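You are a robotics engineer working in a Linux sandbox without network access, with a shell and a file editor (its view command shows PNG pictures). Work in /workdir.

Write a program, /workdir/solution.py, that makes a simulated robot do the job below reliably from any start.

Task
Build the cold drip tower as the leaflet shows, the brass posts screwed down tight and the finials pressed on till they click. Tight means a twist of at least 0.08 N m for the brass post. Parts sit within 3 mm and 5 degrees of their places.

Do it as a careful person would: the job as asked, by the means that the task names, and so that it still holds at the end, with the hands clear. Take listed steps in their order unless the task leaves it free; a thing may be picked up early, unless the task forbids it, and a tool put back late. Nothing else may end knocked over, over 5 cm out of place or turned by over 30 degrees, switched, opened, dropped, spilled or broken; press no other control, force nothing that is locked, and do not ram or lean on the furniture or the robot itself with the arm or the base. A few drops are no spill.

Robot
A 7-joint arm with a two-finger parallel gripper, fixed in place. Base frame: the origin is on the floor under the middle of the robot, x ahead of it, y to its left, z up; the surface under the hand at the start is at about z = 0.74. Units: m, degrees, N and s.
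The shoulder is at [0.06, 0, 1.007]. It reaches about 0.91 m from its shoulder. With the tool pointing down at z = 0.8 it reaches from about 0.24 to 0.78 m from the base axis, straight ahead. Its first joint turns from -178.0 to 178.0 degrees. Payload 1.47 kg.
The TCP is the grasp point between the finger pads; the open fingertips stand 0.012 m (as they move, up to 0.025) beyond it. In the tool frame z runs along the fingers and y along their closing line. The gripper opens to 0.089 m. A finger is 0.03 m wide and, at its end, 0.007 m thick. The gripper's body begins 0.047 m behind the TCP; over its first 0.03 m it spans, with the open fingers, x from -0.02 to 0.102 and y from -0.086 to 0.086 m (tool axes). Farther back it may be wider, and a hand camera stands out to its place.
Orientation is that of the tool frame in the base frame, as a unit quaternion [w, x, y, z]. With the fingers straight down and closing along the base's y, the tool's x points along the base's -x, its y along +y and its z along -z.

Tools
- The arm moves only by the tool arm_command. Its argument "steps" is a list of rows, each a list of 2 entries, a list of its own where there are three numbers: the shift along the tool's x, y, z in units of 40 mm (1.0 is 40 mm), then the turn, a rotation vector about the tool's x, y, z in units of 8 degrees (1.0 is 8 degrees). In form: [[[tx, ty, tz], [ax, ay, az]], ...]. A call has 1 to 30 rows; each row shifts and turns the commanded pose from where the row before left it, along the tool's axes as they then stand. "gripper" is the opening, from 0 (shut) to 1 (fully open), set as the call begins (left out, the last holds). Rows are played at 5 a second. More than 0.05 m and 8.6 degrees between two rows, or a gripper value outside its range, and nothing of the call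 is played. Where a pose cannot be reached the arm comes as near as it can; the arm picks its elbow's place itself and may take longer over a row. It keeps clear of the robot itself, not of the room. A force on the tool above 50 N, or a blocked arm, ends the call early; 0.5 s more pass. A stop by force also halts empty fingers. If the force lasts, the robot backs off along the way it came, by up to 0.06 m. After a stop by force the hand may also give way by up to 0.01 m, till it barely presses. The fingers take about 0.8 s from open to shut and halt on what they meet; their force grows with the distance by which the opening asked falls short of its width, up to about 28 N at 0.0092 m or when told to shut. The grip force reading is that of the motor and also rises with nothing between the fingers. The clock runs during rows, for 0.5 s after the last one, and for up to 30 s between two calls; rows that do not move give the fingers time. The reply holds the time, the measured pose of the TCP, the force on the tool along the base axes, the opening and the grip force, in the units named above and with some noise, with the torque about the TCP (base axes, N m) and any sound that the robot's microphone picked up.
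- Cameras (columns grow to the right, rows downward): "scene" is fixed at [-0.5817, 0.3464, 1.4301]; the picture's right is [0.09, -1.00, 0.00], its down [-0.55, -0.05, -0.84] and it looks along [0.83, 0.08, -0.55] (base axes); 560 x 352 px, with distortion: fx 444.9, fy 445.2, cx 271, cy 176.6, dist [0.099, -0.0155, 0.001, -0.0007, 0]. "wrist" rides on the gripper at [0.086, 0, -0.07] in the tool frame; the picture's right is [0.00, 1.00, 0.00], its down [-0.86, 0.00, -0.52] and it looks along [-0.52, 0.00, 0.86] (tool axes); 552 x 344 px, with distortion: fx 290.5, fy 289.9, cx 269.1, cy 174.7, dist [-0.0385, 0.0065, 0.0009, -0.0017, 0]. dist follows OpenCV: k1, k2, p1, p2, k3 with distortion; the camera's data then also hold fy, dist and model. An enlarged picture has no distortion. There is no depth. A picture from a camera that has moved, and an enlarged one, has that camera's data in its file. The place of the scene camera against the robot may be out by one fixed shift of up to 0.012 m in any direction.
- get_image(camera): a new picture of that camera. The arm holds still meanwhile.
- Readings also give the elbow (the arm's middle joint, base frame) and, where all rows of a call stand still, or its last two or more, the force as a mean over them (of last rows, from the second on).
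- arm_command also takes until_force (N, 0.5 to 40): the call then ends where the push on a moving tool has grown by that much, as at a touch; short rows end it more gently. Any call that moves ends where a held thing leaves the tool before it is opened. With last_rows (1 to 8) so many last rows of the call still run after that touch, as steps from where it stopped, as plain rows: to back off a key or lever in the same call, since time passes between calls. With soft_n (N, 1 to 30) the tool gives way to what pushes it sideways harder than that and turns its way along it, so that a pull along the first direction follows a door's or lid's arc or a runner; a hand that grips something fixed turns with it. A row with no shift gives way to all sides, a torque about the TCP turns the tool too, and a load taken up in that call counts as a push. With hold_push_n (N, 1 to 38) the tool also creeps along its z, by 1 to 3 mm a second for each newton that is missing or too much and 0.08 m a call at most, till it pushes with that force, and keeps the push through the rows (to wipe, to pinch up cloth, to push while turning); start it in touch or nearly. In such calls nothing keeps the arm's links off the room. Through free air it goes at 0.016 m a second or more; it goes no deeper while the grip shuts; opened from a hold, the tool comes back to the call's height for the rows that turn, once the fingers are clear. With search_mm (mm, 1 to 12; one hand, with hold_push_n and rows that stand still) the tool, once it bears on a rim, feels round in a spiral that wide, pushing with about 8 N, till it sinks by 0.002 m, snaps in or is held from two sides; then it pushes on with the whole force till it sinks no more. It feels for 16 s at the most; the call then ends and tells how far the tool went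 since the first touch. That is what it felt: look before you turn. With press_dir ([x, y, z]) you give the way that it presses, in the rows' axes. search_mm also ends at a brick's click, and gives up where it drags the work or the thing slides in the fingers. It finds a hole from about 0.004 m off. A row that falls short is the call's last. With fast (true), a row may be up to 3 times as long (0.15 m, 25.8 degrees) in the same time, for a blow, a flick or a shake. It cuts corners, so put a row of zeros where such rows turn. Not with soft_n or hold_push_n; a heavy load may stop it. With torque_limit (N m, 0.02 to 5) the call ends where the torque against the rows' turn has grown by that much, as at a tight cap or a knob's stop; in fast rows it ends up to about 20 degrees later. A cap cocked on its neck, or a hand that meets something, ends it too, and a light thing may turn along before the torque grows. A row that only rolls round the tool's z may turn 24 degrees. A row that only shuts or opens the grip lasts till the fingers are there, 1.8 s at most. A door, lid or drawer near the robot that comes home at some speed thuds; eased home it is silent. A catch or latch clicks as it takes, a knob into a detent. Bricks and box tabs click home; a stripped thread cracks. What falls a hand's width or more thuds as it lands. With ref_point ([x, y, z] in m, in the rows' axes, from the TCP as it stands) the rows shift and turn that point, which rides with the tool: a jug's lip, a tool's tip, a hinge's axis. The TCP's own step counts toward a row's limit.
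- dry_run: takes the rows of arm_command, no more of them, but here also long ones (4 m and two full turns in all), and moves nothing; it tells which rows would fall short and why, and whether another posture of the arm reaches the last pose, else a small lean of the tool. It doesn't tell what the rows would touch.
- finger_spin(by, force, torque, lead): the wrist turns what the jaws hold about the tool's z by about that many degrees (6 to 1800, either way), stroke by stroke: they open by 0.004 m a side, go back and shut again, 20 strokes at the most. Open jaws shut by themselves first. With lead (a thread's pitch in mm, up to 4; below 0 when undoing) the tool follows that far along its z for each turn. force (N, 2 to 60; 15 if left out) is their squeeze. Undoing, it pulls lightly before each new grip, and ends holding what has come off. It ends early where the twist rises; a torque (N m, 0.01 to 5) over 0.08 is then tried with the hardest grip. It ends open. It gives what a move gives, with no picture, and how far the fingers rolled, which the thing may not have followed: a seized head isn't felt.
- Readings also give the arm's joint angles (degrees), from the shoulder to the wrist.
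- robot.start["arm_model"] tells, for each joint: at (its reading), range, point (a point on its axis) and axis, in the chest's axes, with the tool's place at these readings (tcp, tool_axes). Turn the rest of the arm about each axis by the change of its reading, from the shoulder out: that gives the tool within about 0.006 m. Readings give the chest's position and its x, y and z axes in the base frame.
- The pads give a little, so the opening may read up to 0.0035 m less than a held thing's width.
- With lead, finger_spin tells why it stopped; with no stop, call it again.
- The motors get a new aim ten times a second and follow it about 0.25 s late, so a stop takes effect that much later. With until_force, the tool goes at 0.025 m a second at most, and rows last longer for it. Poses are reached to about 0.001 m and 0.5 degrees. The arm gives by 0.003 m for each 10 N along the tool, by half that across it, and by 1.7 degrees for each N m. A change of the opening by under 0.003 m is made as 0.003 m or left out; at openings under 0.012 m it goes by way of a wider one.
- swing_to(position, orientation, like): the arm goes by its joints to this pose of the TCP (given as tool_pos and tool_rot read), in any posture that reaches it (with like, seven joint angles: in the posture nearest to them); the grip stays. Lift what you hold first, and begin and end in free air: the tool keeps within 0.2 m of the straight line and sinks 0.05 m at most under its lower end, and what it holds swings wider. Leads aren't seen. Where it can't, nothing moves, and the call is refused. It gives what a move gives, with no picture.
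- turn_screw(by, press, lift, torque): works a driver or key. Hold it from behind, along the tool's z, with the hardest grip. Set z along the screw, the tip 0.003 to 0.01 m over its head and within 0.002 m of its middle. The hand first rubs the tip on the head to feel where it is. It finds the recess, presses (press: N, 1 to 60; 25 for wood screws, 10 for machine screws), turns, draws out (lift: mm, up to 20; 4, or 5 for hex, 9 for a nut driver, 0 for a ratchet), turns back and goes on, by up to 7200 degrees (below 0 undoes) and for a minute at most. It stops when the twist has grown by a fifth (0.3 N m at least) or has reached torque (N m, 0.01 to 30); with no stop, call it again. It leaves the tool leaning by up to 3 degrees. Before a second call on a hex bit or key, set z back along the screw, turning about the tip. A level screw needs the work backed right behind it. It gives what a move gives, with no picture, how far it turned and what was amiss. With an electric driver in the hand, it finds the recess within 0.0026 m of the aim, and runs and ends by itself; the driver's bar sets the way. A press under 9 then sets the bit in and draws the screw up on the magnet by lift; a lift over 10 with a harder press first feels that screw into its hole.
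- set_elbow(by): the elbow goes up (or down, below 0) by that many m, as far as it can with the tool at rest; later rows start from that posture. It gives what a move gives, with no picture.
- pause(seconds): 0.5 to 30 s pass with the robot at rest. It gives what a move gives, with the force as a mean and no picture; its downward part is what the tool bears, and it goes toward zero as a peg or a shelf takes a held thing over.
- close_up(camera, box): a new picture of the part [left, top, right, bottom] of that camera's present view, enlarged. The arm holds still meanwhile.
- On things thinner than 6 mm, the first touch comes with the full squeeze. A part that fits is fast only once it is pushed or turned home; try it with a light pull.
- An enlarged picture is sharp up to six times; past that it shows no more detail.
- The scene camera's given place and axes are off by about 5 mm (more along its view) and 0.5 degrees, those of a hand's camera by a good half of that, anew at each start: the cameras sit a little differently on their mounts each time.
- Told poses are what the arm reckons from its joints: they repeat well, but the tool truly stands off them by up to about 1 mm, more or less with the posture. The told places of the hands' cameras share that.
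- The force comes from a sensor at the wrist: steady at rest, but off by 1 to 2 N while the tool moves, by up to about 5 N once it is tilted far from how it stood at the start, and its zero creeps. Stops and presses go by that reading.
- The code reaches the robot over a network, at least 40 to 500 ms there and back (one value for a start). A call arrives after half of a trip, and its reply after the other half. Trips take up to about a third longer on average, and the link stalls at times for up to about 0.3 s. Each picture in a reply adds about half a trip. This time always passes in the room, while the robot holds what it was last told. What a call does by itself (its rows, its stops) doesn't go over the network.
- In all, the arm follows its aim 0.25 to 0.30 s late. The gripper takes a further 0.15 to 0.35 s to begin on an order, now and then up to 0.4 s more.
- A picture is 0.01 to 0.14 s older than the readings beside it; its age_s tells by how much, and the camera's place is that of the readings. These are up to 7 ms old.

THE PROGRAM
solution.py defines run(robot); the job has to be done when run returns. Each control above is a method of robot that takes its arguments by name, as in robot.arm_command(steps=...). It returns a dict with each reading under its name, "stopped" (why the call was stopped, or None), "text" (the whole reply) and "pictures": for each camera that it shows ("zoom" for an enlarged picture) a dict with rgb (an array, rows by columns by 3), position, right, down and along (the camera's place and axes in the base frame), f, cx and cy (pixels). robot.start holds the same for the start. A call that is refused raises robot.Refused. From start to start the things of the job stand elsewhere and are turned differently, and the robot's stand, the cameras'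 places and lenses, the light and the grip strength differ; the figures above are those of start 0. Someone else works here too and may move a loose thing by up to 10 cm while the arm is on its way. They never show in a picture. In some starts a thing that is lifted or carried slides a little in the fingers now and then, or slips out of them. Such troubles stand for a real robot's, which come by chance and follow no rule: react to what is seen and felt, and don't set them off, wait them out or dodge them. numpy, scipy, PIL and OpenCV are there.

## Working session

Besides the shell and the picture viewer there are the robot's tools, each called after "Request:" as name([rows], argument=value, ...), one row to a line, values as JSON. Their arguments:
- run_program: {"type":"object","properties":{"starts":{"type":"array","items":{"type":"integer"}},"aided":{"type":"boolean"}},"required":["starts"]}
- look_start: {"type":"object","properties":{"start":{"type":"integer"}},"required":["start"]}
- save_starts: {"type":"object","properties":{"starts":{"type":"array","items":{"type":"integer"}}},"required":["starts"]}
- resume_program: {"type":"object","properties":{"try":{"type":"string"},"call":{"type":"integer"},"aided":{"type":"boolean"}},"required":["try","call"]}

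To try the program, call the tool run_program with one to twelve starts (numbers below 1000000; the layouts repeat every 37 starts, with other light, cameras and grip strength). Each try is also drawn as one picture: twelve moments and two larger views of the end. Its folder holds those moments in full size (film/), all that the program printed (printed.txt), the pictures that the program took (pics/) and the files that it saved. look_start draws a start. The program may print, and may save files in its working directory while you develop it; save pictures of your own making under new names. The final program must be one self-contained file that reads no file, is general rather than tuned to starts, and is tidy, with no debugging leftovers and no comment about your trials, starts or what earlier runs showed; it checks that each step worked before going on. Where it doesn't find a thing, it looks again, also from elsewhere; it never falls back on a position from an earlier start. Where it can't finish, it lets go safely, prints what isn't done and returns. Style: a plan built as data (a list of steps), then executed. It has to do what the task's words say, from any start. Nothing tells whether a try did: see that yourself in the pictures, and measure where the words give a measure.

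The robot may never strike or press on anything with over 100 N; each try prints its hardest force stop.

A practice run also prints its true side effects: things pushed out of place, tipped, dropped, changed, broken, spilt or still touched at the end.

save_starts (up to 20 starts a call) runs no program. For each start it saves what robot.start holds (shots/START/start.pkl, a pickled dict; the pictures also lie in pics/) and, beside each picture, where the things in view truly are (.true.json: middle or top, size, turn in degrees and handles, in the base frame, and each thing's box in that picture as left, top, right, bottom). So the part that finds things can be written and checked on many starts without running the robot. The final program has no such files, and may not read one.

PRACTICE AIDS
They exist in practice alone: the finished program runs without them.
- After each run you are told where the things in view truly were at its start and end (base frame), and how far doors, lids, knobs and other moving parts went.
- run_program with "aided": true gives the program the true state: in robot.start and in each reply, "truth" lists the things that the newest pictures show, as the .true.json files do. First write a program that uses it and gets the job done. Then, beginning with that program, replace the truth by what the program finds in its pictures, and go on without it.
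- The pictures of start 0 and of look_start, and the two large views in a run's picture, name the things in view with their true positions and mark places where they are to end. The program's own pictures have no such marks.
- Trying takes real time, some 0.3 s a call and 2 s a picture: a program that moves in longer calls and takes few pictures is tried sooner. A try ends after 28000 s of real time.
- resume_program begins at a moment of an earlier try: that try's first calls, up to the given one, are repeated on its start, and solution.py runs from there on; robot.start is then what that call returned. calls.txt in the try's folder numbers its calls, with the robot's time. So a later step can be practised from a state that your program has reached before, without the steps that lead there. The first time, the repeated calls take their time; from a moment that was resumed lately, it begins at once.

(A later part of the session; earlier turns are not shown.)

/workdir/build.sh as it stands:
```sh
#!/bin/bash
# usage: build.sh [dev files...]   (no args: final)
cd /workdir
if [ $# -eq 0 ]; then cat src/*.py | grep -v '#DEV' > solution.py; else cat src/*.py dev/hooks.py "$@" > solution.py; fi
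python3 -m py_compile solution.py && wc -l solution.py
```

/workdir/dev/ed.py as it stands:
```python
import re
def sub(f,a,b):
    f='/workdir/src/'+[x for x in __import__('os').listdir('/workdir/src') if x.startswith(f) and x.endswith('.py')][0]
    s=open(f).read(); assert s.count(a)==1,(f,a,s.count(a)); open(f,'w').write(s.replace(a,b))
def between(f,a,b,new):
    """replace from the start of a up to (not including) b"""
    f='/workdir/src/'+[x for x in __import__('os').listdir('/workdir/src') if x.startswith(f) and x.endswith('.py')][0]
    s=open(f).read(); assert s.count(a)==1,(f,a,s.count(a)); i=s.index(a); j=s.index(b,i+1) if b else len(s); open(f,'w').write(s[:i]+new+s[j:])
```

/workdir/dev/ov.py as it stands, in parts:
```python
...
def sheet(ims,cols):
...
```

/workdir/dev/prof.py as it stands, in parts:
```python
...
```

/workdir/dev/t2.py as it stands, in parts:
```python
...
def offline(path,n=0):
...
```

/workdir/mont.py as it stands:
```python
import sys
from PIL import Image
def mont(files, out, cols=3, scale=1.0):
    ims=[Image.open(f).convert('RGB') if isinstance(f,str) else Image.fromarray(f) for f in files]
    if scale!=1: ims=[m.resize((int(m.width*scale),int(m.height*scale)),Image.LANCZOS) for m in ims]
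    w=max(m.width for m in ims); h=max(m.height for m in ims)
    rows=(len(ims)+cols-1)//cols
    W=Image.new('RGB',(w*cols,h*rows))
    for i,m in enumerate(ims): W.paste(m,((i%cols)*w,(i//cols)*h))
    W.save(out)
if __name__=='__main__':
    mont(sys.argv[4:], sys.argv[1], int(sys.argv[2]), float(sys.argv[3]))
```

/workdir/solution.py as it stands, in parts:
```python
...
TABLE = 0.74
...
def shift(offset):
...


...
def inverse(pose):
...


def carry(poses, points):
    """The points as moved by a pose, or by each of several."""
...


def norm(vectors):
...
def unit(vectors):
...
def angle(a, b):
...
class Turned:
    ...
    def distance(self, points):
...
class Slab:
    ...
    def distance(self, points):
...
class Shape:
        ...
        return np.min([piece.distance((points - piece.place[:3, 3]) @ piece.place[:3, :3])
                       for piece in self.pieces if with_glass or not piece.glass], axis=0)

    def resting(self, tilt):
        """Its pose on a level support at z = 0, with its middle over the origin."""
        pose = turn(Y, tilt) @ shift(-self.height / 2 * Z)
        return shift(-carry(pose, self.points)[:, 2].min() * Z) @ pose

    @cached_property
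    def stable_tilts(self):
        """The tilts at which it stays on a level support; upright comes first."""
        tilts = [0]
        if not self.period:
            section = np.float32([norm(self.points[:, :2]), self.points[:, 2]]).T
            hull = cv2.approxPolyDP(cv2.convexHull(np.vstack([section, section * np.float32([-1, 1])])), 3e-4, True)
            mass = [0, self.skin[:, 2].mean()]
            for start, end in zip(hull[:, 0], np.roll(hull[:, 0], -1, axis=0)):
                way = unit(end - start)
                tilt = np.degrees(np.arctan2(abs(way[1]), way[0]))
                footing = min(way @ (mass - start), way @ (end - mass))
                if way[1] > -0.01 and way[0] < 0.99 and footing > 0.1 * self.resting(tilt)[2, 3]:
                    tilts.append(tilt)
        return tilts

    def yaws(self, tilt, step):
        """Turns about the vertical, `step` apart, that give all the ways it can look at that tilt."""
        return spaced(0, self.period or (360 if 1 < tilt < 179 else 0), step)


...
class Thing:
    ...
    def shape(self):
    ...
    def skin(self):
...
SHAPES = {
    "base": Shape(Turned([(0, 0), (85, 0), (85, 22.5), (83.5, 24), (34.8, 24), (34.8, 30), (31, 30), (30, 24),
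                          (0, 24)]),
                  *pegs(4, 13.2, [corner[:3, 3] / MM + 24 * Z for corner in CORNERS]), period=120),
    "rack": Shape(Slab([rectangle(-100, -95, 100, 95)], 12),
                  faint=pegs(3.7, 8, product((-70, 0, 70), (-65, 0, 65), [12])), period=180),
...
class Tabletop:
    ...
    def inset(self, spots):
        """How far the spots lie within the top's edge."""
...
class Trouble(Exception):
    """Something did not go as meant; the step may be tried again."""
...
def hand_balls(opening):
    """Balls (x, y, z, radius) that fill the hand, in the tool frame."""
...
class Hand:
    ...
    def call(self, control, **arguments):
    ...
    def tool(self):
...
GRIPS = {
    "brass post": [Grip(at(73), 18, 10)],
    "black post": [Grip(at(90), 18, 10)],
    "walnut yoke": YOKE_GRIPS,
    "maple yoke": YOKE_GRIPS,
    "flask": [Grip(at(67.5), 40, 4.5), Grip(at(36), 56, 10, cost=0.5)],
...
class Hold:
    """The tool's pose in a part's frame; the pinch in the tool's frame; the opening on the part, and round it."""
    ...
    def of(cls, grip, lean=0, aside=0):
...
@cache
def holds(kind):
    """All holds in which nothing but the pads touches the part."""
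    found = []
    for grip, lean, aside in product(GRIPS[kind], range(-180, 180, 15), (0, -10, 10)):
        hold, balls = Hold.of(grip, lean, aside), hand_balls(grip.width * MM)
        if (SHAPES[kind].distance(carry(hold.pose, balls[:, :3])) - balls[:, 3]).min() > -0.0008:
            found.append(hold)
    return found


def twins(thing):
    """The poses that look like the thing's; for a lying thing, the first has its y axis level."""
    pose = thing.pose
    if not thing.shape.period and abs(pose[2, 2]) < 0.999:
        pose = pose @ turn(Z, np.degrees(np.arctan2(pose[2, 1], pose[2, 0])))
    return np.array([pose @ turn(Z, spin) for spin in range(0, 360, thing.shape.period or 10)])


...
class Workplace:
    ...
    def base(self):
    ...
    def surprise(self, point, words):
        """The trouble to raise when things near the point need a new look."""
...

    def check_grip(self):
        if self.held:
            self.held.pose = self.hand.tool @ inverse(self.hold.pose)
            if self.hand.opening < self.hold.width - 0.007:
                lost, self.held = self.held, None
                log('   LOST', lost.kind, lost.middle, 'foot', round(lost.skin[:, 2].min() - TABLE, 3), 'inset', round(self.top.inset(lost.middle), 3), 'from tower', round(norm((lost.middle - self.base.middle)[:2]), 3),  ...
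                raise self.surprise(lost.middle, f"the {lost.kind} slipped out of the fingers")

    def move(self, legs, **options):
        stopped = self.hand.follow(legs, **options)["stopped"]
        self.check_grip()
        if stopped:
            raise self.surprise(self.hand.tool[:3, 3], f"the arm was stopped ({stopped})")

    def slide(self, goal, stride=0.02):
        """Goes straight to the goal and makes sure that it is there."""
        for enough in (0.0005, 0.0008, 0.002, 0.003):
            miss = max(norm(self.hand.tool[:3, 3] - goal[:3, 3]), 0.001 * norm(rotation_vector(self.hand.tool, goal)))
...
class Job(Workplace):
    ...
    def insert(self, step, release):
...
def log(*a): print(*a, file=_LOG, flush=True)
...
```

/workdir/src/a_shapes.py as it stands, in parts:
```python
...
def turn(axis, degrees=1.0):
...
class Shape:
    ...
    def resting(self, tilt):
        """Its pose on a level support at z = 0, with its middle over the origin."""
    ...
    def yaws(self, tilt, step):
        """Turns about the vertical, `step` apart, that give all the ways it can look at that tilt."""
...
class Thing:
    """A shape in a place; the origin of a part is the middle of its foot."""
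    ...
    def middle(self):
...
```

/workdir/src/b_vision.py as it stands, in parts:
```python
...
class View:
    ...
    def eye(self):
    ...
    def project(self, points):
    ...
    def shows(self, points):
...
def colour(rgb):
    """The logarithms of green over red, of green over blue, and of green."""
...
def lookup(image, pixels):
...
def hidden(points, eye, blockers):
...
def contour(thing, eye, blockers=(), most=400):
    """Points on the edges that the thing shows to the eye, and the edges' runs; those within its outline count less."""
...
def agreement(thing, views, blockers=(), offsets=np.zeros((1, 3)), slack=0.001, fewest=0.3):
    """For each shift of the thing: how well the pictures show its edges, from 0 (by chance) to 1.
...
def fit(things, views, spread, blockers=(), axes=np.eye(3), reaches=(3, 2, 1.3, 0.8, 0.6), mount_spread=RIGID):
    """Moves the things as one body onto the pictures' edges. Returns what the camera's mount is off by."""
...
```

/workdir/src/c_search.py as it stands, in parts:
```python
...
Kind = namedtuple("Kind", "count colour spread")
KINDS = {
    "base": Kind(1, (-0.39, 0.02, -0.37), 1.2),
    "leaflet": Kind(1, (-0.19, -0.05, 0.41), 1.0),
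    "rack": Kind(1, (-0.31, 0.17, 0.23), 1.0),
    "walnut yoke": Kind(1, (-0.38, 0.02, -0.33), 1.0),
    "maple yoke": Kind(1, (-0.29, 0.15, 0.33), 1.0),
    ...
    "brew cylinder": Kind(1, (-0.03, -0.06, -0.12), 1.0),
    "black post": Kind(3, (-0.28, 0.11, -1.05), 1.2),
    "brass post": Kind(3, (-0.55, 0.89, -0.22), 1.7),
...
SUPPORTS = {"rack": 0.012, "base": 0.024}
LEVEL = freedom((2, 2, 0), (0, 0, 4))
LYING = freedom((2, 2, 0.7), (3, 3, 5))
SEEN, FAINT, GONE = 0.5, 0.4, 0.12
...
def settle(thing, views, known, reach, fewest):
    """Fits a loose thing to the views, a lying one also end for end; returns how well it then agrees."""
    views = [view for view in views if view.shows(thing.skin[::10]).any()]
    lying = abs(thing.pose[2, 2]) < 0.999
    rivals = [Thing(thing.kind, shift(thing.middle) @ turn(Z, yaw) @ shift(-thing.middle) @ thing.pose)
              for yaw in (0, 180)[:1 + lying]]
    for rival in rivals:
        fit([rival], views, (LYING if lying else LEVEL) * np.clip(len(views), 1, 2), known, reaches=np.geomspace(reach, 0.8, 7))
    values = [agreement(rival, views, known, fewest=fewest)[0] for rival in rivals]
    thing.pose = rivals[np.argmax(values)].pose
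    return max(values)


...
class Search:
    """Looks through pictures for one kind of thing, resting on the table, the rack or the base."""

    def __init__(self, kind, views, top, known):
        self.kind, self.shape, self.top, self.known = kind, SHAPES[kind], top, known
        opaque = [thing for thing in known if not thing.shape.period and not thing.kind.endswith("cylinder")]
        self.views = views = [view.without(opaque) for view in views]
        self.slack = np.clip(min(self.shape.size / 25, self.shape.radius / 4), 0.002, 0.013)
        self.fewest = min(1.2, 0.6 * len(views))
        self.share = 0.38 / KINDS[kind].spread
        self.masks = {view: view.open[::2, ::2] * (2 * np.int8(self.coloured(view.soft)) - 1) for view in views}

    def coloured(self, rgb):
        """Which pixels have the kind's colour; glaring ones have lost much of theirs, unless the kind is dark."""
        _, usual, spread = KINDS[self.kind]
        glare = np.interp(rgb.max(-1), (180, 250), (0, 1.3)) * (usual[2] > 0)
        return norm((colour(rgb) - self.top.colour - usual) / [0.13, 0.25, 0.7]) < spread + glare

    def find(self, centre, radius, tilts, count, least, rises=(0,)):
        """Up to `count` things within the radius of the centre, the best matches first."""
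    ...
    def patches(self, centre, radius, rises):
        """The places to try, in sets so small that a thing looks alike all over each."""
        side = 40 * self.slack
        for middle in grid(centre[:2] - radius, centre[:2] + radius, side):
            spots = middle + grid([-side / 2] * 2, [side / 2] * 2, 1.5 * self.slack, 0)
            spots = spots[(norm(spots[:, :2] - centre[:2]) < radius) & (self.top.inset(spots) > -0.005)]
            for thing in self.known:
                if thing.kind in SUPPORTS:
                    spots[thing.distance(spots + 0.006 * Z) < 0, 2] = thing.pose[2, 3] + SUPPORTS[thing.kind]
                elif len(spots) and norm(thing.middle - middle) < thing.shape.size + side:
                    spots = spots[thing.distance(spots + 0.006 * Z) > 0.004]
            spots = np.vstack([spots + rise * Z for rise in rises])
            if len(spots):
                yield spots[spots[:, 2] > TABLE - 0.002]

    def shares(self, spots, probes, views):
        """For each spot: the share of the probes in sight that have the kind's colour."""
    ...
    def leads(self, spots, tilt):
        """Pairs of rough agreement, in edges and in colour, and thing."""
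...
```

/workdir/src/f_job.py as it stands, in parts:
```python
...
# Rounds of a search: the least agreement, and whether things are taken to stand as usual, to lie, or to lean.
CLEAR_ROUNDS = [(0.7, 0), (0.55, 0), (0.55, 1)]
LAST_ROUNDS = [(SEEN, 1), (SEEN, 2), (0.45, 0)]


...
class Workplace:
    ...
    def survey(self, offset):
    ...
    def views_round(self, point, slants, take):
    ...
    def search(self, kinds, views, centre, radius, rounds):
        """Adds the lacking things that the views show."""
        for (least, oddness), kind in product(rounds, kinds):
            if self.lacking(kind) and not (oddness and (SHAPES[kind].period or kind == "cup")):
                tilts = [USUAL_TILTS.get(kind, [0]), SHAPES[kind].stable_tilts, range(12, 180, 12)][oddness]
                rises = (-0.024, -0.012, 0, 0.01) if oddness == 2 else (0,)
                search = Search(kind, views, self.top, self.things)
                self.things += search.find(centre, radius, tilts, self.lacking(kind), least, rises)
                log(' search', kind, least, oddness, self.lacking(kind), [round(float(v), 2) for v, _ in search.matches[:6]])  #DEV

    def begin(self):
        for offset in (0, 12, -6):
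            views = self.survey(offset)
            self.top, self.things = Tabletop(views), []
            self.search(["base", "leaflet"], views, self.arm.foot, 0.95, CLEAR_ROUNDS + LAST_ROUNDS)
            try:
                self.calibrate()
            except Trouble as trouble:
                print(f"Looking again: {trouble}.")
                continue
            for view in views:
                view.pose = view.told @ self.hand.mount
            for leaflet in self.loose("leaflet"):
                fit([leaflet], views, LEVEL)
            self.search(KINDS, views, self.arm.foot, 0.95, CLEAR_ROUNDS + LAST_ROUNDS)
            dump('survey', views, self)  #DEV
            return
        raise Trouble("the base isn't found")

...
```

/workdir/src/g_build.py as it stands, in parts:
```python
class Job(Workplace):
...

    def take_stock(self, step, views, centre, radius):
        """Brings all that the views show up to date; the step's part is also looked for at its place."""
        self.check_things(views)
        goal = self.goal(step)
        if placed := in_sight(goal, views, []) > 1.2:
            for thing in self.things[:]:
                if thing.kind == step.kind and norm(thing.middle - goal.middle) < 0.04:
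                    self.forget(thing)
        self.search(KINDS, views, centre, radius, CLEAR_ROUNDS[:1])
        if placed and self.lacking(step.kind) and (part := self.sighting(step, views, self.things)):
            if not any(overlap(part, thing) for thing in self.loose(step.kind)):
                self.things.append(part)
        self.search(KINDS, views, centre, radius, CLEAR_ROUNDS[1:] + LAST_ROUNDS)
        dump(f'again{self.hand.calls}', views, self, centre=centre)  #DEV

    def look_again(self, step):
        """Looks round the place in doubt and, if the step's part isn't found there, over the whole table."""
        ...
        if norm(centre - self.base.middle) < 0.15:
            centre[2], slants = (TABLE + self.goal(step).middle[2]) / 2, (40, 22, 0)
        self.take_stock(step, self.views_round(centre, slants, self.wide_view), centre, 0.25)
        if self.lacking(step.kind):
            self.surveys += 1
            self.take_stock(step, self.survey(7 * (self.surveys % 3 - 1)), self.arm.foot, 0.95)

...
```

```bash
cd /workdir && cat dev/ov.py dev/searchtest.py dev/route_test.py dev/none.py; ls dev; ls runs/016_start10/*.pkl runs/016_start9/*.pkl
```

```text
exec(open('/workdir/dev/prof.py').read())
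def overlay(f,size=440,refit=True,gamma=0.6):
    v,S,K,d=subject(f); t=S[0]
    if refit:
        fit([t],[v],LEVEL if '_pick_' in f else freedom((1,1,1),(1,1,1)))
    u=v.project(t.skin); c=(u.min(0)+u.max(0))/2; r=np.ptp(u,axis=0).max()*0.56; k=size/(2*r)
    M=np.array([[k,0,size/2-k*c[0]],[0,k,size/2-k*c[1]]])
    m=cv2.warpAffine(np.uint8(255*(v.rgb/255.)**gamma),M,(size,size),flags=cv2.INTER_CUBIC)
    P,W=contour(t,v.eye,[],2000)
    for p in v.project(P)*k+M[:,2]: cv2.circle(m,tuple(np.int32(p*16)),10,(255,0,255),-1,cv2.LINE_AA,4)
    cv2.putText(m,f.split('start')[1][:-4]+' %.2f'%agreement(t,[v])[0],(3,12),0,.4,(0,0,255),1)
    return m
def sheet(ims,cols):
    while len(ims)%cols: ims.append(ims[0]*0)
    cv2.imwrite('/tmp/m.png',np.vstack([np.hstack(ims[i:i+cols]) for i in range(0,len(ims),cols)])[...,::-1])
if __name__=='__main__' and len(sys.argv)>1:
    sheet([overlay(os.path.abspath(f)) for f in sys.argv[1:]],3)
import sys; A2=sys.argv[1:]; sys.argv=sys.argv[:1]
exec(open('/workdir/dev/ov.py').read())
LOG=[]
def log(*a): LOG.append(a)
for run in A2:
    w,V,d=offline(run+'/survey.pkl',0); old=w.things; w.things=[t for t in old if t.kind in('base','leaflet')]; t0=time.time(); LOG.clear()
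    w.search(KINDS,V,w.arm.foot,0.95,CLEAR_ROUNDS+LAST_ROUNDS)
    diff=[(t.kind,t.middle.round(3).tolist(),round(angle(t.pose[:3,2],Z))) for t in w.things if not any(o.kind==t.kind and norm(o.middle-t.middle)<0.004 and angle(o.pose[:3,2],t.pose[:3,2])<10 for o in old)]
    print(run,round(time.time()-t0),'s lacking',[k for k in KINDS if w.lacking(k)],'new',diff,'late',[(a[1],a[2],a[3],a[5][:4]) for a in LOG if a[2]<0.7 and (a[2],a[3])!=(0.55,0)],flush=True)
exec(open('/workdir/dev/t2.py').read())
def setpose(w,T,opening):
    w.hand.reading={**w.hand.reading,'tool_pos':T[:3,3],'tool_rot':Rotation.from_matrix(T[:3,:3]).as_quat(scalar_first=True),'joint angles':w.arm.solve(T[None])[0][0],'opening':opening}
def simulate(n):
    w,V,d=offline(f'013_start{n}/survey.pkl',n); out=[]; img=np.full((520,700,3),255,np.uint8)
    px=lambda p:np.int32(np.stack([350-p[...,1]*520,500-p[...,0]*520],-1))
    cv2.polylines(img,[px(w.top.corners)],True,(0,150,0))
    for t in w.things: cv2.polylines(img,[cv2.convexHull(px(t.skin))],True,(120,120,120))
    for step in PLAN:
        if step.action!='put': continue
        g=w.goal(step); P=Planner(w.arm,w.things); t=time.time()
        if w.loose(step.kind):
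            way=P.way(w.loose(step.kind),holds(step.kind),g,P.parkings(step.kind,w.top)); t1=time.time()
            w.things.remove(way.source); w.hold=way.hold; s0=shift(.025*Z)@way.grasp; w.held=Thing(step.kind,s0@inverse(way.hold.pose)); setpose(w,s0,way.hold.width)
            legs=w.carrying_route(shift((step.depth+27)*MM*Z)@way.release); w.held=None
            if legs is None: out.append(step.kind+' NOROUTE')
            else:
                p=(np.array([q for leg in legs for q in paced(leg,0.005)])@inverse(way.hold.pose))[:,:3,3]
                for q in p: h=np.clip((q[2]-TABLE)/0.2,0,1); cv2.circle(img,tuple(px(q)),1+int(3*h),(int(255*h),0,int(255*(1-h))),-1)
                out.append(f"{step.kind[:5]} c{way.cost:.0f}{'' if way.target is g else 'P'} L{len(legs)} h{w.hazard(legs):.0f} {t1-t:.0f}+{time.time()-t1:.0f}s")
        w.things.append(g); w.done[step]=g
    cv2.imwrite(f'/tmp/r{n}.png',img[...,::-1]); return out
for n in map(int,sys.argv[1:]): print(n,'; '.join(simulate(n)),flush=True)

e1.py
e2.py
e3.py
e4.py
e5.py
e6.py
e7.py
e8.py
ed.py
full.py
handset.py
handtest.py
hooks.py
lg.sh
lib0.py
lib1.py
meas.py
mv.py
none.py
ov.py
plan_test.py
prof.py
refit.py
route_test.py
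searchtest.py
show.py
t1.py
t2.py
top.py
runs/016_start10/again255.pkl
runs/016_start10/again395.pkl
runs/016_start10/again439.pkl
runs/016_start10/again466.pkl
runs/016_start10/survey.pkl
runs/016_start9/again350.pkl
runs/016_start9/again399.pkl
runs/016_start9/again430.pkl
runs/016_start9/survey.pkl
```

```bash
cd /workdir && cat > /tmp/e1.py <<'EOF'
exec(open('/workdir/dev/ed.py').read())
between('f', "    def check_grip(self):", "    def move(self", '''    def check_grip(self):
        """Follows the held part with the tool. One that has slipped is gone, or caught again where it is thinner."""
        part, hand = self.held, self.hand
        if not part:
            return
        part.pose = hand.tool @ inverse(self.hold.pose)
        if hand.opening < self.hold.width - 0.006:
            hand.call("pause", seconds=1)
            log('   LOST', part.kind, part.middle, 'foot', round(part.skin[:, 2].min() - TABLE, 3), 'inset', round(self.top.inset(part.middle), 3), 'from tower', round(norm((part.middle - self.base.middle)[:2]), 3), 'opening', hand.opening)  #DEV
            if hand.opening < 0.004:
                self.held = None
                raise self.surprise(part.middle, f"the {part.kind} slipped out of the fingers")
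            self.hold = self.hold.sunk(part.shape, unit(-hand.tool[2, :3] * (X + Z)), hand.opening + 0.001)
            self.taken, part.pose = (self.hold, hand.tool), hand.tool @ inverse(self.hold.pose)
            raise Trouble(f"the {part.kind} slid through the fingers")

''')
sub('e', '''    @cached_property
    def balls(self):
        return np.vstack([hand_balls(self.width), hand_balls(self.wide)])
''', '''    @cached_property
    def balls(self):
        return np.vstack([hand_balls(self.width), hand_balls(self.wide)])

    def fits(self, shape):
        """Whether nothing but the pads touches the part."""
        balls = hand_balls(self.width)
        return (shape.distance(carry(self.pose, balls[:, :3])) - balls[:, 3]).min() > -0.0008

    def sunk(self, shape, down, width):
        """The hold after the part has slid that way, in the tool's frame, to a place of that width."""
        trials = [replace(self, pose=self.pose @ shift(-length * down), width=width, wide=width + 0.011)
                  for length in np.arange(0, 0.06, 0.001)]
        return next((trial for trial in trials if trial.fits(shape)), trials[-1])
''')
between('e', "@cache\ndef holds(kind):", "def twins(thing)", '''@cache
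def holds(kind):
    choice = [Hold.of(*variant) for variant in product(GRIPS[kind], range(-180, 180, 15), (0, -10, 10))]
    return [hold for hold in choice if hold.fits(SHAPES[kind])]


''')
EOF
python3 /tmp/e1.py && ./build.sh dev/none.py && python3 - <<'EOF'
import sys; sys.path.insert(0,'/workdir')
import os; os.chdir('/tmp')
from solution import *
for kind,w in (("black post",0.0089),("brass post",0.0085),("valve",0.0125),("lid",0.021)):
    for h in holds(kind)[::9]:
        down = unit(-h.pose[2,:3]*(X+Z))
        s=h.sunk(SHAPES[kind],down,w)
        print(kind, round(angle(h.pose[:3,2],-Z)), round((s.pose[2,3]-h.pose[2,3])*1000,1), end='; ')
    print()
EOF
```

```text
1780 solution.py
black post 135 44.0; black post 90 31.0; black post 45 31.0; black post 0 24.0; black post 45 31.0; black post 90 31.0; black post 135 59.0; 
brass post 150 59.0; brass post 105 32.0; brass post 60 32.0; brass post 15 26.0; brass post 30 26.0; brass post 75 32.0; brass post 120 37.0; 
valve 180 59.0; valve 135 39.0; valve 90 19.0; valve 45 17.0; valve 0 8.0; valve 45 17.0; valve 90 19.0; valve 135 39.0; 
lid 90 0.0; lid 0 0.0; lid 180 59.0; lid 135 56.0; lid 90 29.0; lid 45 25.0; lid 0 10.0; lid 45 11.0; lid 90 9.0; lid 135 34.0; 
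```

```bash
cd /workdir && cat dev/prof.py dev/t2.py; cat > /tmp/t1.py <<'EOF'
import sys; sys.argv=sys.argv[:1]
exec(open('/workdir/dev/ov.py').read())
w,V,d=offline('016_start10/again395.pkl',0)
print(d['centre'], [ (k['name'],k.get('centre'),k.get('tilt')) for k in d['truth'] if 'black' in k['name']])
posts=[t for t in w.things if t.kind=='black post']
for t in posts: print(t.middle, t.pose[:3,2], t in w.done.values())
bad=[t for t in posts if abs(t.pose[2,2])<0.5][0]
w.things.remove(bad)
for tilts,rises in ((SHAPES['black post'].stable_tilts,(0,)),):
    s=Search('black post',V,w.top,w.things)
    f=s.find(d['centre'],0.25,tilts,1,0.5,rises)
    for v,t in s.matches[:10]: print(round(v,2),t.middle*1000,t.pose[:3,2])
ims=[]
for v in V:
    m=v.rgb.copy()
    P,W=contour(bad,v.eye,[])
    for p in v.project(P): cv2.circle(m,tuple(np.int32(p*16)),10,(255,0,255),-1,cv2.LINE_AA,4)
    c=np.int32(v.project(bad.middle)); 
    ims.append(cv2.getRectSubPix(m,(400,400),(float(c[0]),float(c[1]))))
sheet(ims,3)
EOF
python3 /tmp/t1.py
```

```text
exec(open('/workdir/dev/t2.py').read())
import glob
def subject(f):
    V,K,d=dumped(f); return V[0],[Thing(k,p) for k,p in d['subject']],K,d
def unwrap(view,t,R=16,z0=-5,z1=34,k=14):
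    """picture laid on the plane through the axis, square to the eye"""
    a=t.pose[:3,2]; o=t.pose[:3,3]; s=unit(np.cross(a,view.eye-o))
    r,z=np.meshgrid(np.arange(-R,R,1/k),np.arange(z1,z0,-1/k))
    m=cv2.remap(view.rgb,np.float32(view.project(o+r[...,None]*MM*s+z[...,None]*MM*a)),None,cv2.INTER_CUBIC)
    for x in range(-R//5*5,R,5):
        for y in range(z0//5*5,z1,5): cv2.circle(m,(int((x+R)*k),int((z1-y)*k)),1,(0,255,0) if x and y else (255,0,0),-1)
    return m
import sys,pickle,time,os,resource
os.environ['OPENBLAS_NUM_THREADS']='1'
sys.path.insert(0,'/workdir')
from mont import mont
for f in sorted(x[:-3] for x in os.listdir('/workdir/src') if x.endswith('.py')): exec(compile(open(f'/workdir/src/{f}.py').read(),f,'exec'))
np.set_printoptions(precision=4, suppress=True, linewidth=200)
NAMES={'amber flask':'flask','steel sieve':'sieve','china spreader':'spreader','drip valve':'valve','walnut lid':'lid','brass finial':'finial','valve holder':'cup','peg board':'rack'}
def mkview(v,M=np.eye(4)):
    T=v['told']
    return View(dict(rgb=cv2.imdecode(v['png'],1),f=v['f'],cx=v['centre'][0],cy=v['centre'][1],position=T[:3,3],right=T[:3,0],down=T[:3,1],along=T[:3,2]),v['tool'],v['opening'],M)
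def load(n,M=np.eye(4)):
    d=pickle.load(open(f'/workdir/runs/012_start{n}/data.pkl','rb'))
    return [mkview(v,M) for v in d['views']],[mkview(v,M) for v in d['cal']],list(d['truth'].values())
def draw(view,things,blockers=None,col=(255,0,255),k=1):
    m=cv2.resize(np.uint8(view.rgb),None,fx=k,fy=k,interpolation=cv2.INTER_CUBIC)
    o=cv2.resize(np.uint8(view.open),None,fx=k,fy=k)==0; m[o]=m[o]//2+np.uint8([0,0,60])
    for t in things:
        P,W=contour(t,view.eye,things if blockers is None else blockers)
        for u in (view.project(P)+.5)*k-.5:
            if np.abs(u).max()<5000: cv2.circle(m,tuple(np.int32(u*16)),8,col,-1,cv2.LINE_AA,4)
    return m
def rss(): return resource.getrusage(resource.RUSAGE_SELF).ru_maxrss//1024
STARTS=[38,2,41,42,45,9,14]
def world(n):
    c=pickle.load(open(f'/workdir/runs/012_start{n}/cal.pkl','rb'))
    V,C,T=load(n,c['M'])
    return V,C,T,[Thing(k,p) for k,p in c['things']]
def crop(view,things,centre,half=0.06,size=300,**k):
    m=draw(view,things,**k); u=view.project(np.array([centre]))[0]; r=int(half/view.pixel_size(np.array(centre)))
    m=cv2.getRectSubPix(m,(2*r,2*r),tuple(map(float,u)))
    return cv2.resize(m,(size,size),interpolation=cv2.INTER_CUBIC)
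def seeing(V,p): return [v for v in V if (0<v.project(np.array([p]))[0]).all() and (v.project(np.array([p]))[0]<v.rgb.shape[1::-1]).all()]
class FakeRobot:
    class Refused(Exception): pass
    def __init__(s,n): s.start=pickle.load(open(f'/workdir/shots/{n}/start.pkl','rb'))
def fakeview(h,tool,opening=0):
    c=tool@h.camera; L=h.lens
    return View(dict(rgb=np.zeros_like(L['rgb']),f=L['f'],cx=L['cx'],cy=L['cy'],position=c[:3,3],right=c[:3,0],down=c[:3,1],along=c[:3,2]),tool,opening,np.eye(4))

def log(*a): print(*a)
def dump(*a,**k): pass
def unpack(d):
    v=View.__new__(View); v.rgb=cv2.imdecode(d['png'],1); v.f,v.centre,v.told,v.pose=d['f'],d['centre'],d['told'],d['pose']; v.fields={}
    v.open=np.unpackbits(d['open'])[:v.rgb.shape[0]*v.rgb.shape[1]].reshape(v.rgb.shape[:2])>0
    return v
def dumped(path):
    d=pickle.load(open(path if path.startswith('/') else '/workdir/runs/'+path,'rb'))
    return [unpack(v) for v in d['views']],[Thing(k,p) for k,p in d['things']],d
def offline(path,n=0):
    V,K,d=dumped(path); r=FakeRobot(n); r.start={**r.start,**d['start']}; w=globals().get('Job',Workplace)(r); w.top=Tabletop(V); w.things=K; w.hand.mount=d['mount']
    return w,V,d
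def show(*a,**k): pass
def save(*a,**k): pass
[0.3458 0.5372 0.74  ] [('black post', [0.248, 0.608, 0.816], 0), ('black post', [0.365, 0.528, 0.761], 90), ('black post', [0.4, 0.278, 0.928], 0)]
[0.248  0.6076 0.816 ] [-0. -0.  1.] False
[0.4003 0.28   0.9297] [-0. -0.  1.] False
[0.1805 0.4766 0.7609] [-0.6845  0.7273  0.0496] False
0.59 [337.8081 539.6626 762.243 ] [-0.9301  0.3663 -0.0254]
0.59 [337.8081 539.6626 762.243 ] [-0.9301  0.3663 -0.0254]
0.58 [361.9372 525.3277 760.878 ] [ 0.9275 -0.3732 -0.0208]
0.58 [348.3398 533.0602 761.6001] [ 0.8976 -0.4395 -0.0346]
0.58 [348.3398 533.0602 761.6001] [ 0.8976 -0.4395 -0.0346]
0.56 [362.4277 523.5817 762.5056] [ 0.8752 -0.4837  0.0102]
0.55 [334.4644 541.525  762.1924] [-0.9258  0.3771 -0.0248]
0.53 [362.5893 523.3214 760.669 ] [ 0.8995 -0.4345  0.0465]
0.53 [324.4765 545.6638 762.4106] [-0.9211  0.3876 -0.0377]
0.5 [348.1383 531.8656 760.2233] [ 0.8699 -0.4892 -0.063 ]
```

```bash
cd /workdir && cat > /tmp/t1.py <<'EOF'
import sys; sys.argv=sys.argv[:1]
exec(open('/workdir/dev/ov.py').read())
w,V,d=offline('016_start10/again395.pkl',0)
posts=[t for t in w.things if t.kind=='black post']
bad=[t for t in posts if abs(t.pose[2,2])<0.5][0]
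w.things.remove(bad)
s=Search('black post',V,w.top,w.things)
f=s.find(d['centre'],0.25,SHAPES['black post'].stable_tilts,1,0.5,(0,))
t=s.matches[2][1]
print([(k.kind,k.middle) for k in w.things if norm(k.middle-t.middle)<0.15])
ims=[]
for v,v2 in zip(V,s.views):
    print(agreement(t,[v],w.things),agreement(t,[v2],w.things))
    m=v.rgb.copy(); m[~v2.open]//=2
    P,W=contour(t,v.eye,w.things)
    for p in v.project(P): cv2.circle(m,tuple(np.int32(p*16)),10,(255,0,255),-1,cv2.LINE_AA,4)
    c=np.int32(v.project(t.middle)); 
    ims.append(cv2.getRectSubPix(m,(400,400),(float(c[0]),float(c[1]))))
sheet(ims,3)
EOF
python3 /tmp/t1.py
```

```text
[('rack', array([0.2515, 0.5132, 0.746 ])), ('finial', array([0.3338, 0.6408, 0.7517]))]
[0.5891] [0.5891]
[0.5806] [0.5806]
[0.5628] [0.5628]
```

View /tmp/m.png

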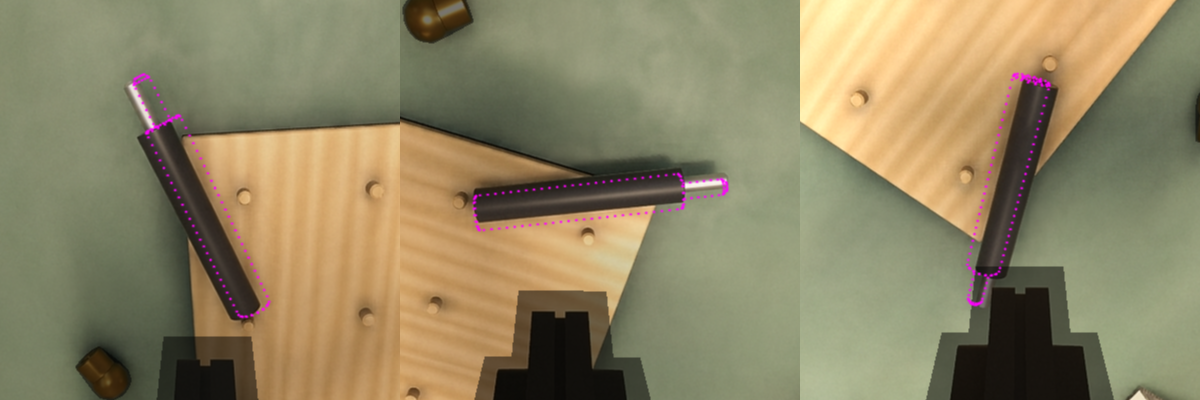

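```bash
cd /workdir && cat > /tmp/e1.py <<'EOF'
exec(open('/workdir/dev/ed.py').read())
sub('c','''                if thing.kind in SUPPORTS:
                    spots[thing.distance(spots + 0.006 * Z) < 0, 2] = thing.pose[2, 3] + SUPPORTS[thing.kind]
''','''                if thing.kind in SUPPORTS:
                    beside = thing.distance(spots + 0.006 * Z)
                    raised = spots[beside < 0.012] * (X + Y) + (thing.pose[2, 3] + SUPPORTS[thing.kind]) * Z
                    spots = np.vstack([spots[beside > 0], raised])
''')
sub('c','''    rivals = [Thing(thing.kind, shift(thing.middle) @ turn(Z, yaw) @ shift(-thing.middle) @ thing.pose)
              for yaw in (0, 180)[:1 + lying]]
    for rival in rivals:
        fit([rival], views, (LYING if lying else LEVEL) * np.clip(len(views), 1, 2), known, reaches=np.geomspace(reach, 0.8, 7))
''','''    pivot, spread = thing.skin.mean(0), (LYING if lying else LEVEL) * np.clip(len(views), 1, 2)
    rivals = [Thing(thing.kind, shift(pivot) @ turn(Z, yaw) @ shift(-pivot) @ thing.pose)
              for yaw in (0, 180)[:1 + lying]]
    for rival in rivals:
        fit([rival], views, spread, known, reaches=np.geomspace(reach, 0.8, 7))
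''')
EOF
python3 /tmp/e1.py; cat > /tmp/t1.py <<'EOF'
import sys; sys.argv=sys.argv[:1]
exec(open('/workdir/dev/ov.py').read())
for f in ['016_start10/again395.pkl','016_start10/again439.pkl','016_start10/again466.pkl','016_start9/again399.pkl','016_start9/again430.pkl']:
    w,V,d=offline(f,0)
    print(f,len(V),[ (k.get('centre'),k.get('tilt')) for k in d['truth'] if 'black' in k['name']])
    w.things=[t for t in w.things if not(t.kind=='black post' and abs(t.pose[2,2])<0.9)]
    s=Search('black post',V,w.top,w.things); t0=time.time()
    f=s.find(d['centre'],0.25 if len(V)<5 else 0.95,SHAPES['black post'].stable_tilts,1,0.5,(0,))
    for v,t in s.matches[:4]: print('  ',round(v,2),t.middle*1000,t.pose[:3,2])
    print(time.time()-t0)
EOF
python3 /tmp/t1.py
```

```text
016_start10/again395.pkl 3 [([0.248, 0.608, 0.816], 0), ([0.365, 0.528, 0.761], 90), ([0.4, 0.278, 0.928], 0)]
   0.63 [350.8316 534.6983 763.0387] [ 0.9287 -0.3707  0.0032]
   0.63 [350.8316 534.6983 763.0387] [ 0.9287 -0.3707  0.0032]
   0.59 [346.2475 536.6239 762.9555] [ 0.9273 -0.3742 -0.0111]
   0.58 [361.9372 525.3277 760.878 ] [ 0.9275 -0.3732 -0.0208]
5.491910457611084
016_start10/again439.pkl 3 [([0.477, 0.202, 0.928], 0), ([0.365, 0.528, 0.761], 90), ([0.4, 0.278, 0.928], 0)]
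   0.44 [ 32.5362 371.9244 747.7934] [-0.6879  0.7258  0.0091]
   0.41 [-77.5182 483.0731 748.9532] [-0.7002  0.7136  0.021 ]
   0.41 [-79.3119 485.2993 749.3402] [-0.6933  0.7199  0.0317]
   0.41 [-79.3119 485.2993 749.3402] [-0.6933  0.7199  0.0317]
7.50789213180542
016_start10/again466.pkl 3 [([0.477, 0.202, 0.928], 0), ([0.365, 0.528, 0.761], 90), ([0.4, 0.278, 0.928], 0)]
   0.4 [ 29.265  378.5779 749.1432] [ 0.6851 -0.7284 -0.0001]
   0.39 [ 28.9605 378.7777 748.9689] [ 0.6804 -0.7327  0.0093]
   0.38 [ 80.6269 330.0725 749.1123] [-0.6783  0.734  -0.0344]
   0.33 [ 69.2932 342.9251 749.4565] [-0.6678  0.7435 -0.0353]
2.4385900497436523
016_start9/again399.pkl 6 [([0.143, 0.749, 0.816], 0), ([0.127, 0.687, 0.761], 90), ([0.282, -0.316, 1.057], 25)]
   0.38 [ 41.4661 361.6604 748.7022] [-0.6783  0.7325  0.0578]
   0.37 [ 41.4471 362.2855 748.7   ] [-0.6508  0.7592  0.0086]
   0.36 [141.6882 259.6513 748.1635] [-0.6754  0.7369  0.0293]
   0.35 [154.2739 245.0083 746.9956] [ 0.6893 -0.7245 -0.0003]
29.251845359802246
016_start9/again430.pkl 3 [([0.143, 0.749, 0.816], 0), ([0.127, 0.687, 0.761], 90), ([0.17, 0.628, 0.761], 90)]
   0.91 [170.4963 628.5765 760.7619] [-0.3709 -0.9284  0.0214]
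   0.9 [127.6781 687.4952 761.1436] [-0.9701 -0.2425  0.0078]
   0.9 [127.6642 687.5022 761.1094] [-0.9701 -0.2426  0.0081]
   0.78 [169.445  629.3341 759.9108] [-0.4201 -0.9074  0.0137]
7.082793712615967
```

```bash
cd /workdir && cat > /tmp/t1.py <<'EOF'
import sys; sys.argv=sys.argv[:1]
exec(open('/workdir/dev/ov.py').read())
w,V,d=offline('016_start10/again395.pkl',0)
w.things=[t for t in w.things if not(t.kind=='black post' and abs(t.pose[2,2])<0.9)]
s=Search('black post',V,w.top,w.things); sh=SHAPES['black post']
t=Thing('black post',shift([.365,.528,.752])@turn(Z,-22)@sh.resting(90))
print(agreement(t,V,w.things), settle(t,V,w.things,3,1.2), t.middle, t.pose[:3,2], s.slack, s.share)
sp=np.array([[*t.middle[:2],.752]])
pose=shift(-sp[0])@t.pose
print(s.shares(sp,carry(pose,sh.core),s.views), s.shares(sp,carry(pose,sh.filling),s.views), s.shares(sp,carry(sh.resting(90),sh.height/2*Z+0.004*np.eye(3)),s.views))
print(agreement(t,s.views,(),slack=s.slack,fewest=1.2))
print(sh.yaws(90,np.degrees(4*s.slack/sh.size))[:3])
L=[l for spots in s.patches(d['centre'],0.25,(0,)) for l in s.leads(spots,90)]
L.sort(key=lambda l:-l[0])
for v,q in L[:25]: print(round(v,2),(q.middle*1000).round(1),round(np.degrees(np.arctan2(q.pose[1,2],q.pose[0,2]))), agreement(q,s.views,(),slack=s.slack,fewest=1.2))
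EOF
python3 /tmp/t1.py
```

```text
[0.8251] 0.8750033432024246 [0.364  0.5294 0.763 ] [ 0.9271 -0.3749 -0.0007] 0.0022500000000000003 0.3166666666666667
[0.3889] [0.404] [0.2222]
[0.827]
[1.978  5.9341 9.8901]
1.07 [334.1 542.2 761. ] 156 [0.5527]
1.05 [324.1 545.6 761. ] 152 [0.4947]
1.05 [337.5 538.9 761. ] 160 [0.5948]
1.04 [337.5 538.9 761. ] 160 [0.5948]
1.03 [337.5 538.9 761. ] 156 [0.5508]
1.02 [347.5 532.2 761. ] -26 [0.5871]
1.02 [347.5 532.2 761. ] -26 [0.5871]
1.02 [340.8 535.6 761. ] -26 [0.5682]
1.01 [337.5 538.9 761. ] 152 [0.5053]
1.0 [340.8 535.6 761. ] 152 [0.554]
0.99 [347.5 532.2 761. ] -30 [0.5128]
0.99 [347.5 532.2 761. ] -30 [0.5128]
0.99 [334.1 542.2 761. ] 148 [0.5086]
0.99 [350.8 538.9 761. ] -18 [0.5979]
0.98 [350.8 538.9 761. ] -18 [0.5979]
0.98 [360.8 525.6 761. ] -22 [0.6422]
0.97 [350.8 538.9 761. ] -22 [0.575]
0.97 [340.8 535.6 761. ] 164 [0.5811]
0.97 [340.8 535.6 761. ] 164 [0.5811]
0.97 [327.5 542.2 761. ] -30 [0.4869]
0.96 [337.5 538.9 761. ] 148 [0.4889]
0.95 [310.8 552.2 761. ] 156 [0.4553]
0.94 [350.8 538.9 761. ] -14 [0.5139]
0.94 [337.5 538.9 761. ] -22 [0.5129]
0.94 [344.1 542.2 761. ] -18 [0.5336]
```

```bash
cd /workdir && cat > /tmp/t1.py <<'EOF'
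import sys; sys.argv=sys.argv[:1]
exec(open('/workdir/dev/ov.py').read())
def stats(w,V,t):
    C=[]
    P=carry(t.pose,t.shape.filling)
    for v in V:
        ok=v.shows(P)&~hidden(P,v.eye,[k for k in w.things if norm(k.middle-t.middle)>0.01])
        C.append(colour(lookup(v.soft,v.project(P[ok])/2))-w.top.colour)
    return np.vstack(C)
w,V,d=offline('016_start10/again395.pkl',0)
sh=SHAPES['black post']
t=Thing('black post',shift([.364,.5294,.753])@turn(Z,-22)@sh.resting(90))
print(np.percentile(stats(w,V,t),[15,50,85],axis=0).T.round(2).tolist(), w.top.colour, d['colour'])
w,V,d=offline('016_start9/again430.pkl',0)
for t in w.things:
    if t.kind=='black post': print(round(angle(t.pose[:3,2],Z)),np.percentile(stats(w,V,t),[15,50,85],axis=0).T.round(2).tolist(), w.top.colour, d['colour'])
for f in sorted(glob.glob('/workdir/runs/01[56]_start*/survey.pkl')):
    w,V,d=offline(f,0)
    for kind in ('black post','brass post'):
        C=np.vstack([stats(w,V,t) for t in w.things if t.kind==kind])
        print(f[14:26],kind[:3],np.percentile(C,[15,50,85],axis=0).T.round(2).tolist(),end=' ')
    print()
EOF
python3 /tmp/t1.py
```

```text
[[-0.24, -0.18, -0.14], [-0.14, -0.1, 0.02], [-1.23, -1.02, -0.8]] [0.053  0.2424 4.9558] [0.0586 0.2121 5.1475]
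0 [[-0.35, -0.3, -0.16], [-0.01, 0.14, 0.2], [-1.03, -0.78, -0.48]] [0.0748 0.1971 4.7875] [0.0831 0.1728 4.92  ]
89 [[-0.33, -0.24, -0.16], [-0.14, -0.09, 0.09], [-1.07, -0.86, -0.43]] [0.0748 0.1971 4.7875] [0.0831 0.1728 4.92  ]
90 [[-0.34, -0.26, -0.19], [-0.12, -0.07, 0.09], [-1.07, -1.0, -0.74]] [0.0748 0.1971 4.7875] [0.0831 0.1728 4.92  ]
015_start0/s bla [[-0.36, -0.31, -0.19], [0.02, 0.15, 0.24], [-1.18, -0.91, -0.58]] 015_start0/s bra [[-0.51, -0.43, -0.25], [0.22, 0.73, 1.07], [-0.33, -0.15, -0.01]] 
015_start11/ bla [[-0.35, -0.31, -0.18], [-0.0, 0.13, 0.21], [-1.17, -0.97, -0.57]] 015_start11/ bra [[-0.58, -0.52, -0.4], [0.49, 0.81, 1.12], [-0.32, -0.19, -0.05]] 
015_start3/s bla [[-0.33, -0.29, -0.17], [0.02, 0.16, 0.21], [-1.2, -0.91, -0.52]] 015_start3/s bra [[-0.5, -0.45, -0.32], [0.44, 0.75, 1.05], [-0.35, -0.18, -0.06]] 
015_start5/s bla [[-0.35, -0.3, -0.19], [0.0, 0.13, 0.2], [-1.17, -0.98, -0.65]] 015_start5/s bra [[-0.59, -0.53, -0.37], [0.43, 0.81, 1.08], [-0.37, -0.21, -0.05]] 
015_start6/s bla [[-0.36, -0.31, -0.18], [-0.01, 0.16, 0.22], [-1.26, -0.98, -0.63]] 015_start6/s bra [[-0.59, -0.53, -0.39], [0.49, 0.82, 1.08], [-0.39, -0.25, -0.11]] 
015_start7/s bla [[-0.34, -0.29, -0.16], [0.01, 0.13, 0.21], [-1.27, -1.05, -0.54]] 015_start7/s bra [[-0.57, -0.48, -0.32], [0.33, 0.77, 1.09], [-0.4, -0.2, 0.02]] 
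016_start1/s bla [[-0.34, -0.29, -0.17], [-0.01, 0.13, 0.2], [-1.22, -0.94, -0.54]] 016_start1/s bra [[-0.57, -0.5, -0.35], [0.39, 0.72, 1.05], [-0.35, -0.19, -0.01]] 
016_start10/ bla [[-0.33, -0.28, -0.18], [0.0, 0.15, 0.21], [-1.21, -0.97, -0.6]] 016_start10/ bra [[-0.52, -0.48, -0.34], [0.41, 0.83, 1.09], [-0.4, -0.21, -0.07]] 
016_start2/s bla [[-0.35, -0.31, -0.18], [0.01, 0.14, 0.21], [-1.19, -0.95, -0.67]] 016_start2/s bra [[-0.57, -0.52, -0.37], [0.43, 0.78, 1.07], [-0.38, -0.22, -0.07]] 
016_start4/s bla [[-0.34, -0.29, -0.17], [0.03, 0.15, 0.21], [-1.22, -1.02, -0.69]] 016_start4/s bra [[-0.57, -0.5, -0.36], [0.41, 0.77, 1.06], [-0.35, -0.2, -0.04]] 
016_start8/s bla [[-0.35, -0.29, -0.17], [-0.0, 0.14, 0.22], [-1.2, -0.95, -0.67]] 016_start8/s bra [[-0.57, -0.51, -0.35], [0.41, 0.77, 1.07], [-0.35, -0.2, -0.07]] 
016_start9/s bla [[-0.37, -0.33, -0.19], [0.06, 0.18, 0.23], [-1.26, -1.03, -0.76]] 016_start9/s bra [[-0.53, -0.47, -0.33], [0.4, 0.75, 1.12], [-0.3, -0.1, -0.02]] 
```

```bash
cd /workdir && cat > /tmp/e1.py <<'EOF'
exec(open('/workdir/dev/ed.py').read())
sub('c','"black post": Kind(3, (-0.28, 0.11, -1.05), 1.2)','"black post": Kind(3, (-0.26, 0.04, -1.0), 1.2)')
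sub('c','''    """Looks through pictures for one kind of thing, resting on the table, the rack or the base."""

    def __init__(self, kind, views, top, known):
        self.kind, self.shape, self.top, self.known = kind, SHAPES[kind], top, known
''','''    """Looks through pictures for one kind of thing, resting on the table, the rack or the base.

    A thing that has fallen over catches the light differently, so its colour is given some leeway.
    """

    def __init__(self, kind, views, top, known, fallen=False):
        self.kind, self.shape, self.top, self.known = kind, SHAPES[kind], top, known
        self.leeway = 0.3 * fallen
''')
sub('c','< spread + glare','< spread + glare + self.leeway')
sub('f','''CLEAR_ROUNDS = [(0.7, 0), (0.55, 0), (0.55, 1)]
LAST_ROUNDS = [(SEEN, 1), (SEEN, 2), (0.45, 0)]
''','''ROUNDS = [(0.7, 0), (0.55, 0), (0.55, 1), (SEEN, 1), (SEEN, 2), (0.45, 0)]
STRICT_ROUNDS = [(0.7, 0), (0.7, 1)]
''')
sub('f','search = Search(kind, views, self.top, self.things)','search = Search(kind, views, self.top, self.things, fallen=oddness > 0)')
sub('f','self.search(["base", "leaflet"], views, self.arm.foot, 0.95, CLEAR_ROUNDS + LAST_ROUNDS)','self.search(["base", "leaflet"], views, self.arm.foot, 0.95, ROUNDS)')
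sub('f','self.search(KINDS, views, self.arm.foot, 0.95, CLEAR_ROUNDS + LAST_ROUNDS)','self.search(KINDS, views, self.arm.foot, 0.95, ROUNDS)')
sub('g','def take_stock(self, step, views, centre, radius):','def take_stock(self, step, views, centre, radius, rounds):')
sub('g','CLEAR_ROUNDS[:1])','rounds[:1])')
sub('g','CLEAR_ROUNDS[1:] + LAST_ROUNDS)','rounds[1:])')
sub('g','''        self.take_stock(step, self.views_round(centre, slants, self.wide_view), centre, 0.25)
''','''        views = self.views_round(centre, slants, self.wide_view)
        self.take_stock(step, views, centre, 0.25, STRICT_ROUNDS if self.faults > 2 else ROUNDS)
''')
sub('g','self.arm.foot, 0.95)','self.arm.foot, 0.95, ROUNDS)')
EOF
python3 /tmp/e1.py; sed -i 's/CLEAR_ROUNDS+LAST_ROUNDS/ROUNDS/' dev/searchtest.py; cat > /tmp/t1.py <<'EOF'
import sys; sys.argv=sys.argv[:1]
exec(open('/workdir/dev/ov.py').read())
for f in ['016_start10/again395.pkl','016_start10/again439.pkl','016_start9/again399.pkl','016_start9/again430.pkl']:
    w,V,d=offline(f,0)
    w.things=[t for t in w.things if not(t.kind=='black post' and abs(t.pose[2,2])<0.9)]
    s=Search('black post',V,w.top,w.things,True); t0=time.time()
    f=s.find(d['centre'],0.25 if len(V)<5 else 0.95,SHAPES['black post'].stable_tilts,1,0.5,(0,))
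    for v,t in s.matches[:4]: print('  ',round(v,2),t.middle*1000,t.pose[:3,2])
    print(time.time()-t0)
EOF
python3 /tmp/t1.py
```

```text
   0.88 [363.9286 529.464  762.9488] [ 0.9271 -0.3749  0.0027]
   0.87 [363.8721 529.4066 762.2806] [ 0.9242 -0.3819 -0.0037]
   0.85 [363.8408 529.414  762.2021] [ 0.9352 -0.3542 -0.0005]
   0.72 [342.4178 538.2822 762.4207] [-0.9262  0.3767 -0.0164]
7.8163673877716064
   0.87 [363.9487 529.8697 762.1419] [ 0.9269 -0.3752  0.0006]
   0.8 [363.7654 530.8297 762.1627] [ 0.9411 -0.3381 -0.0088]
   0.75 [362.6651 528.8744 761.3712] [ 0.9077 -0.4196  0.0074]
   0.67 [342.3788 538.489  762.4506] [-0.9272  0.3747  0.0006]
8.847629070281982
   0.38 [ 39.1071 364.2525 749.2301] [-0.6764  0.7354  0.0414]
   0.37 [ 68.8361 335.4749 749.7973] [-0.6675  0.7445  0.011 ]
   0.37 [ 41.4471 362.2855 748.7   ] [-0.6508  0.7592  0.0086]
   0.36 [ 63.7352 339.1869 748.6133] [ 0.7153 -0.6986  0.0168]
37.20022749900818
   0.91 [170.471  628.4937 761.3859] [-0.371  -0.9286  0.0024]
   0.9 [170.4549 628.5126 761.3941] [-0.3706 -0.9288  0.0023]
   0.9 [127.6781 687.4952 761.1436] [-0.9701 -0.2425  0.0078]
   0.9 [127.6642 687.5022 761.1094] [-0.9701 -0.2426  0.0081]
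7.383877992630005
```

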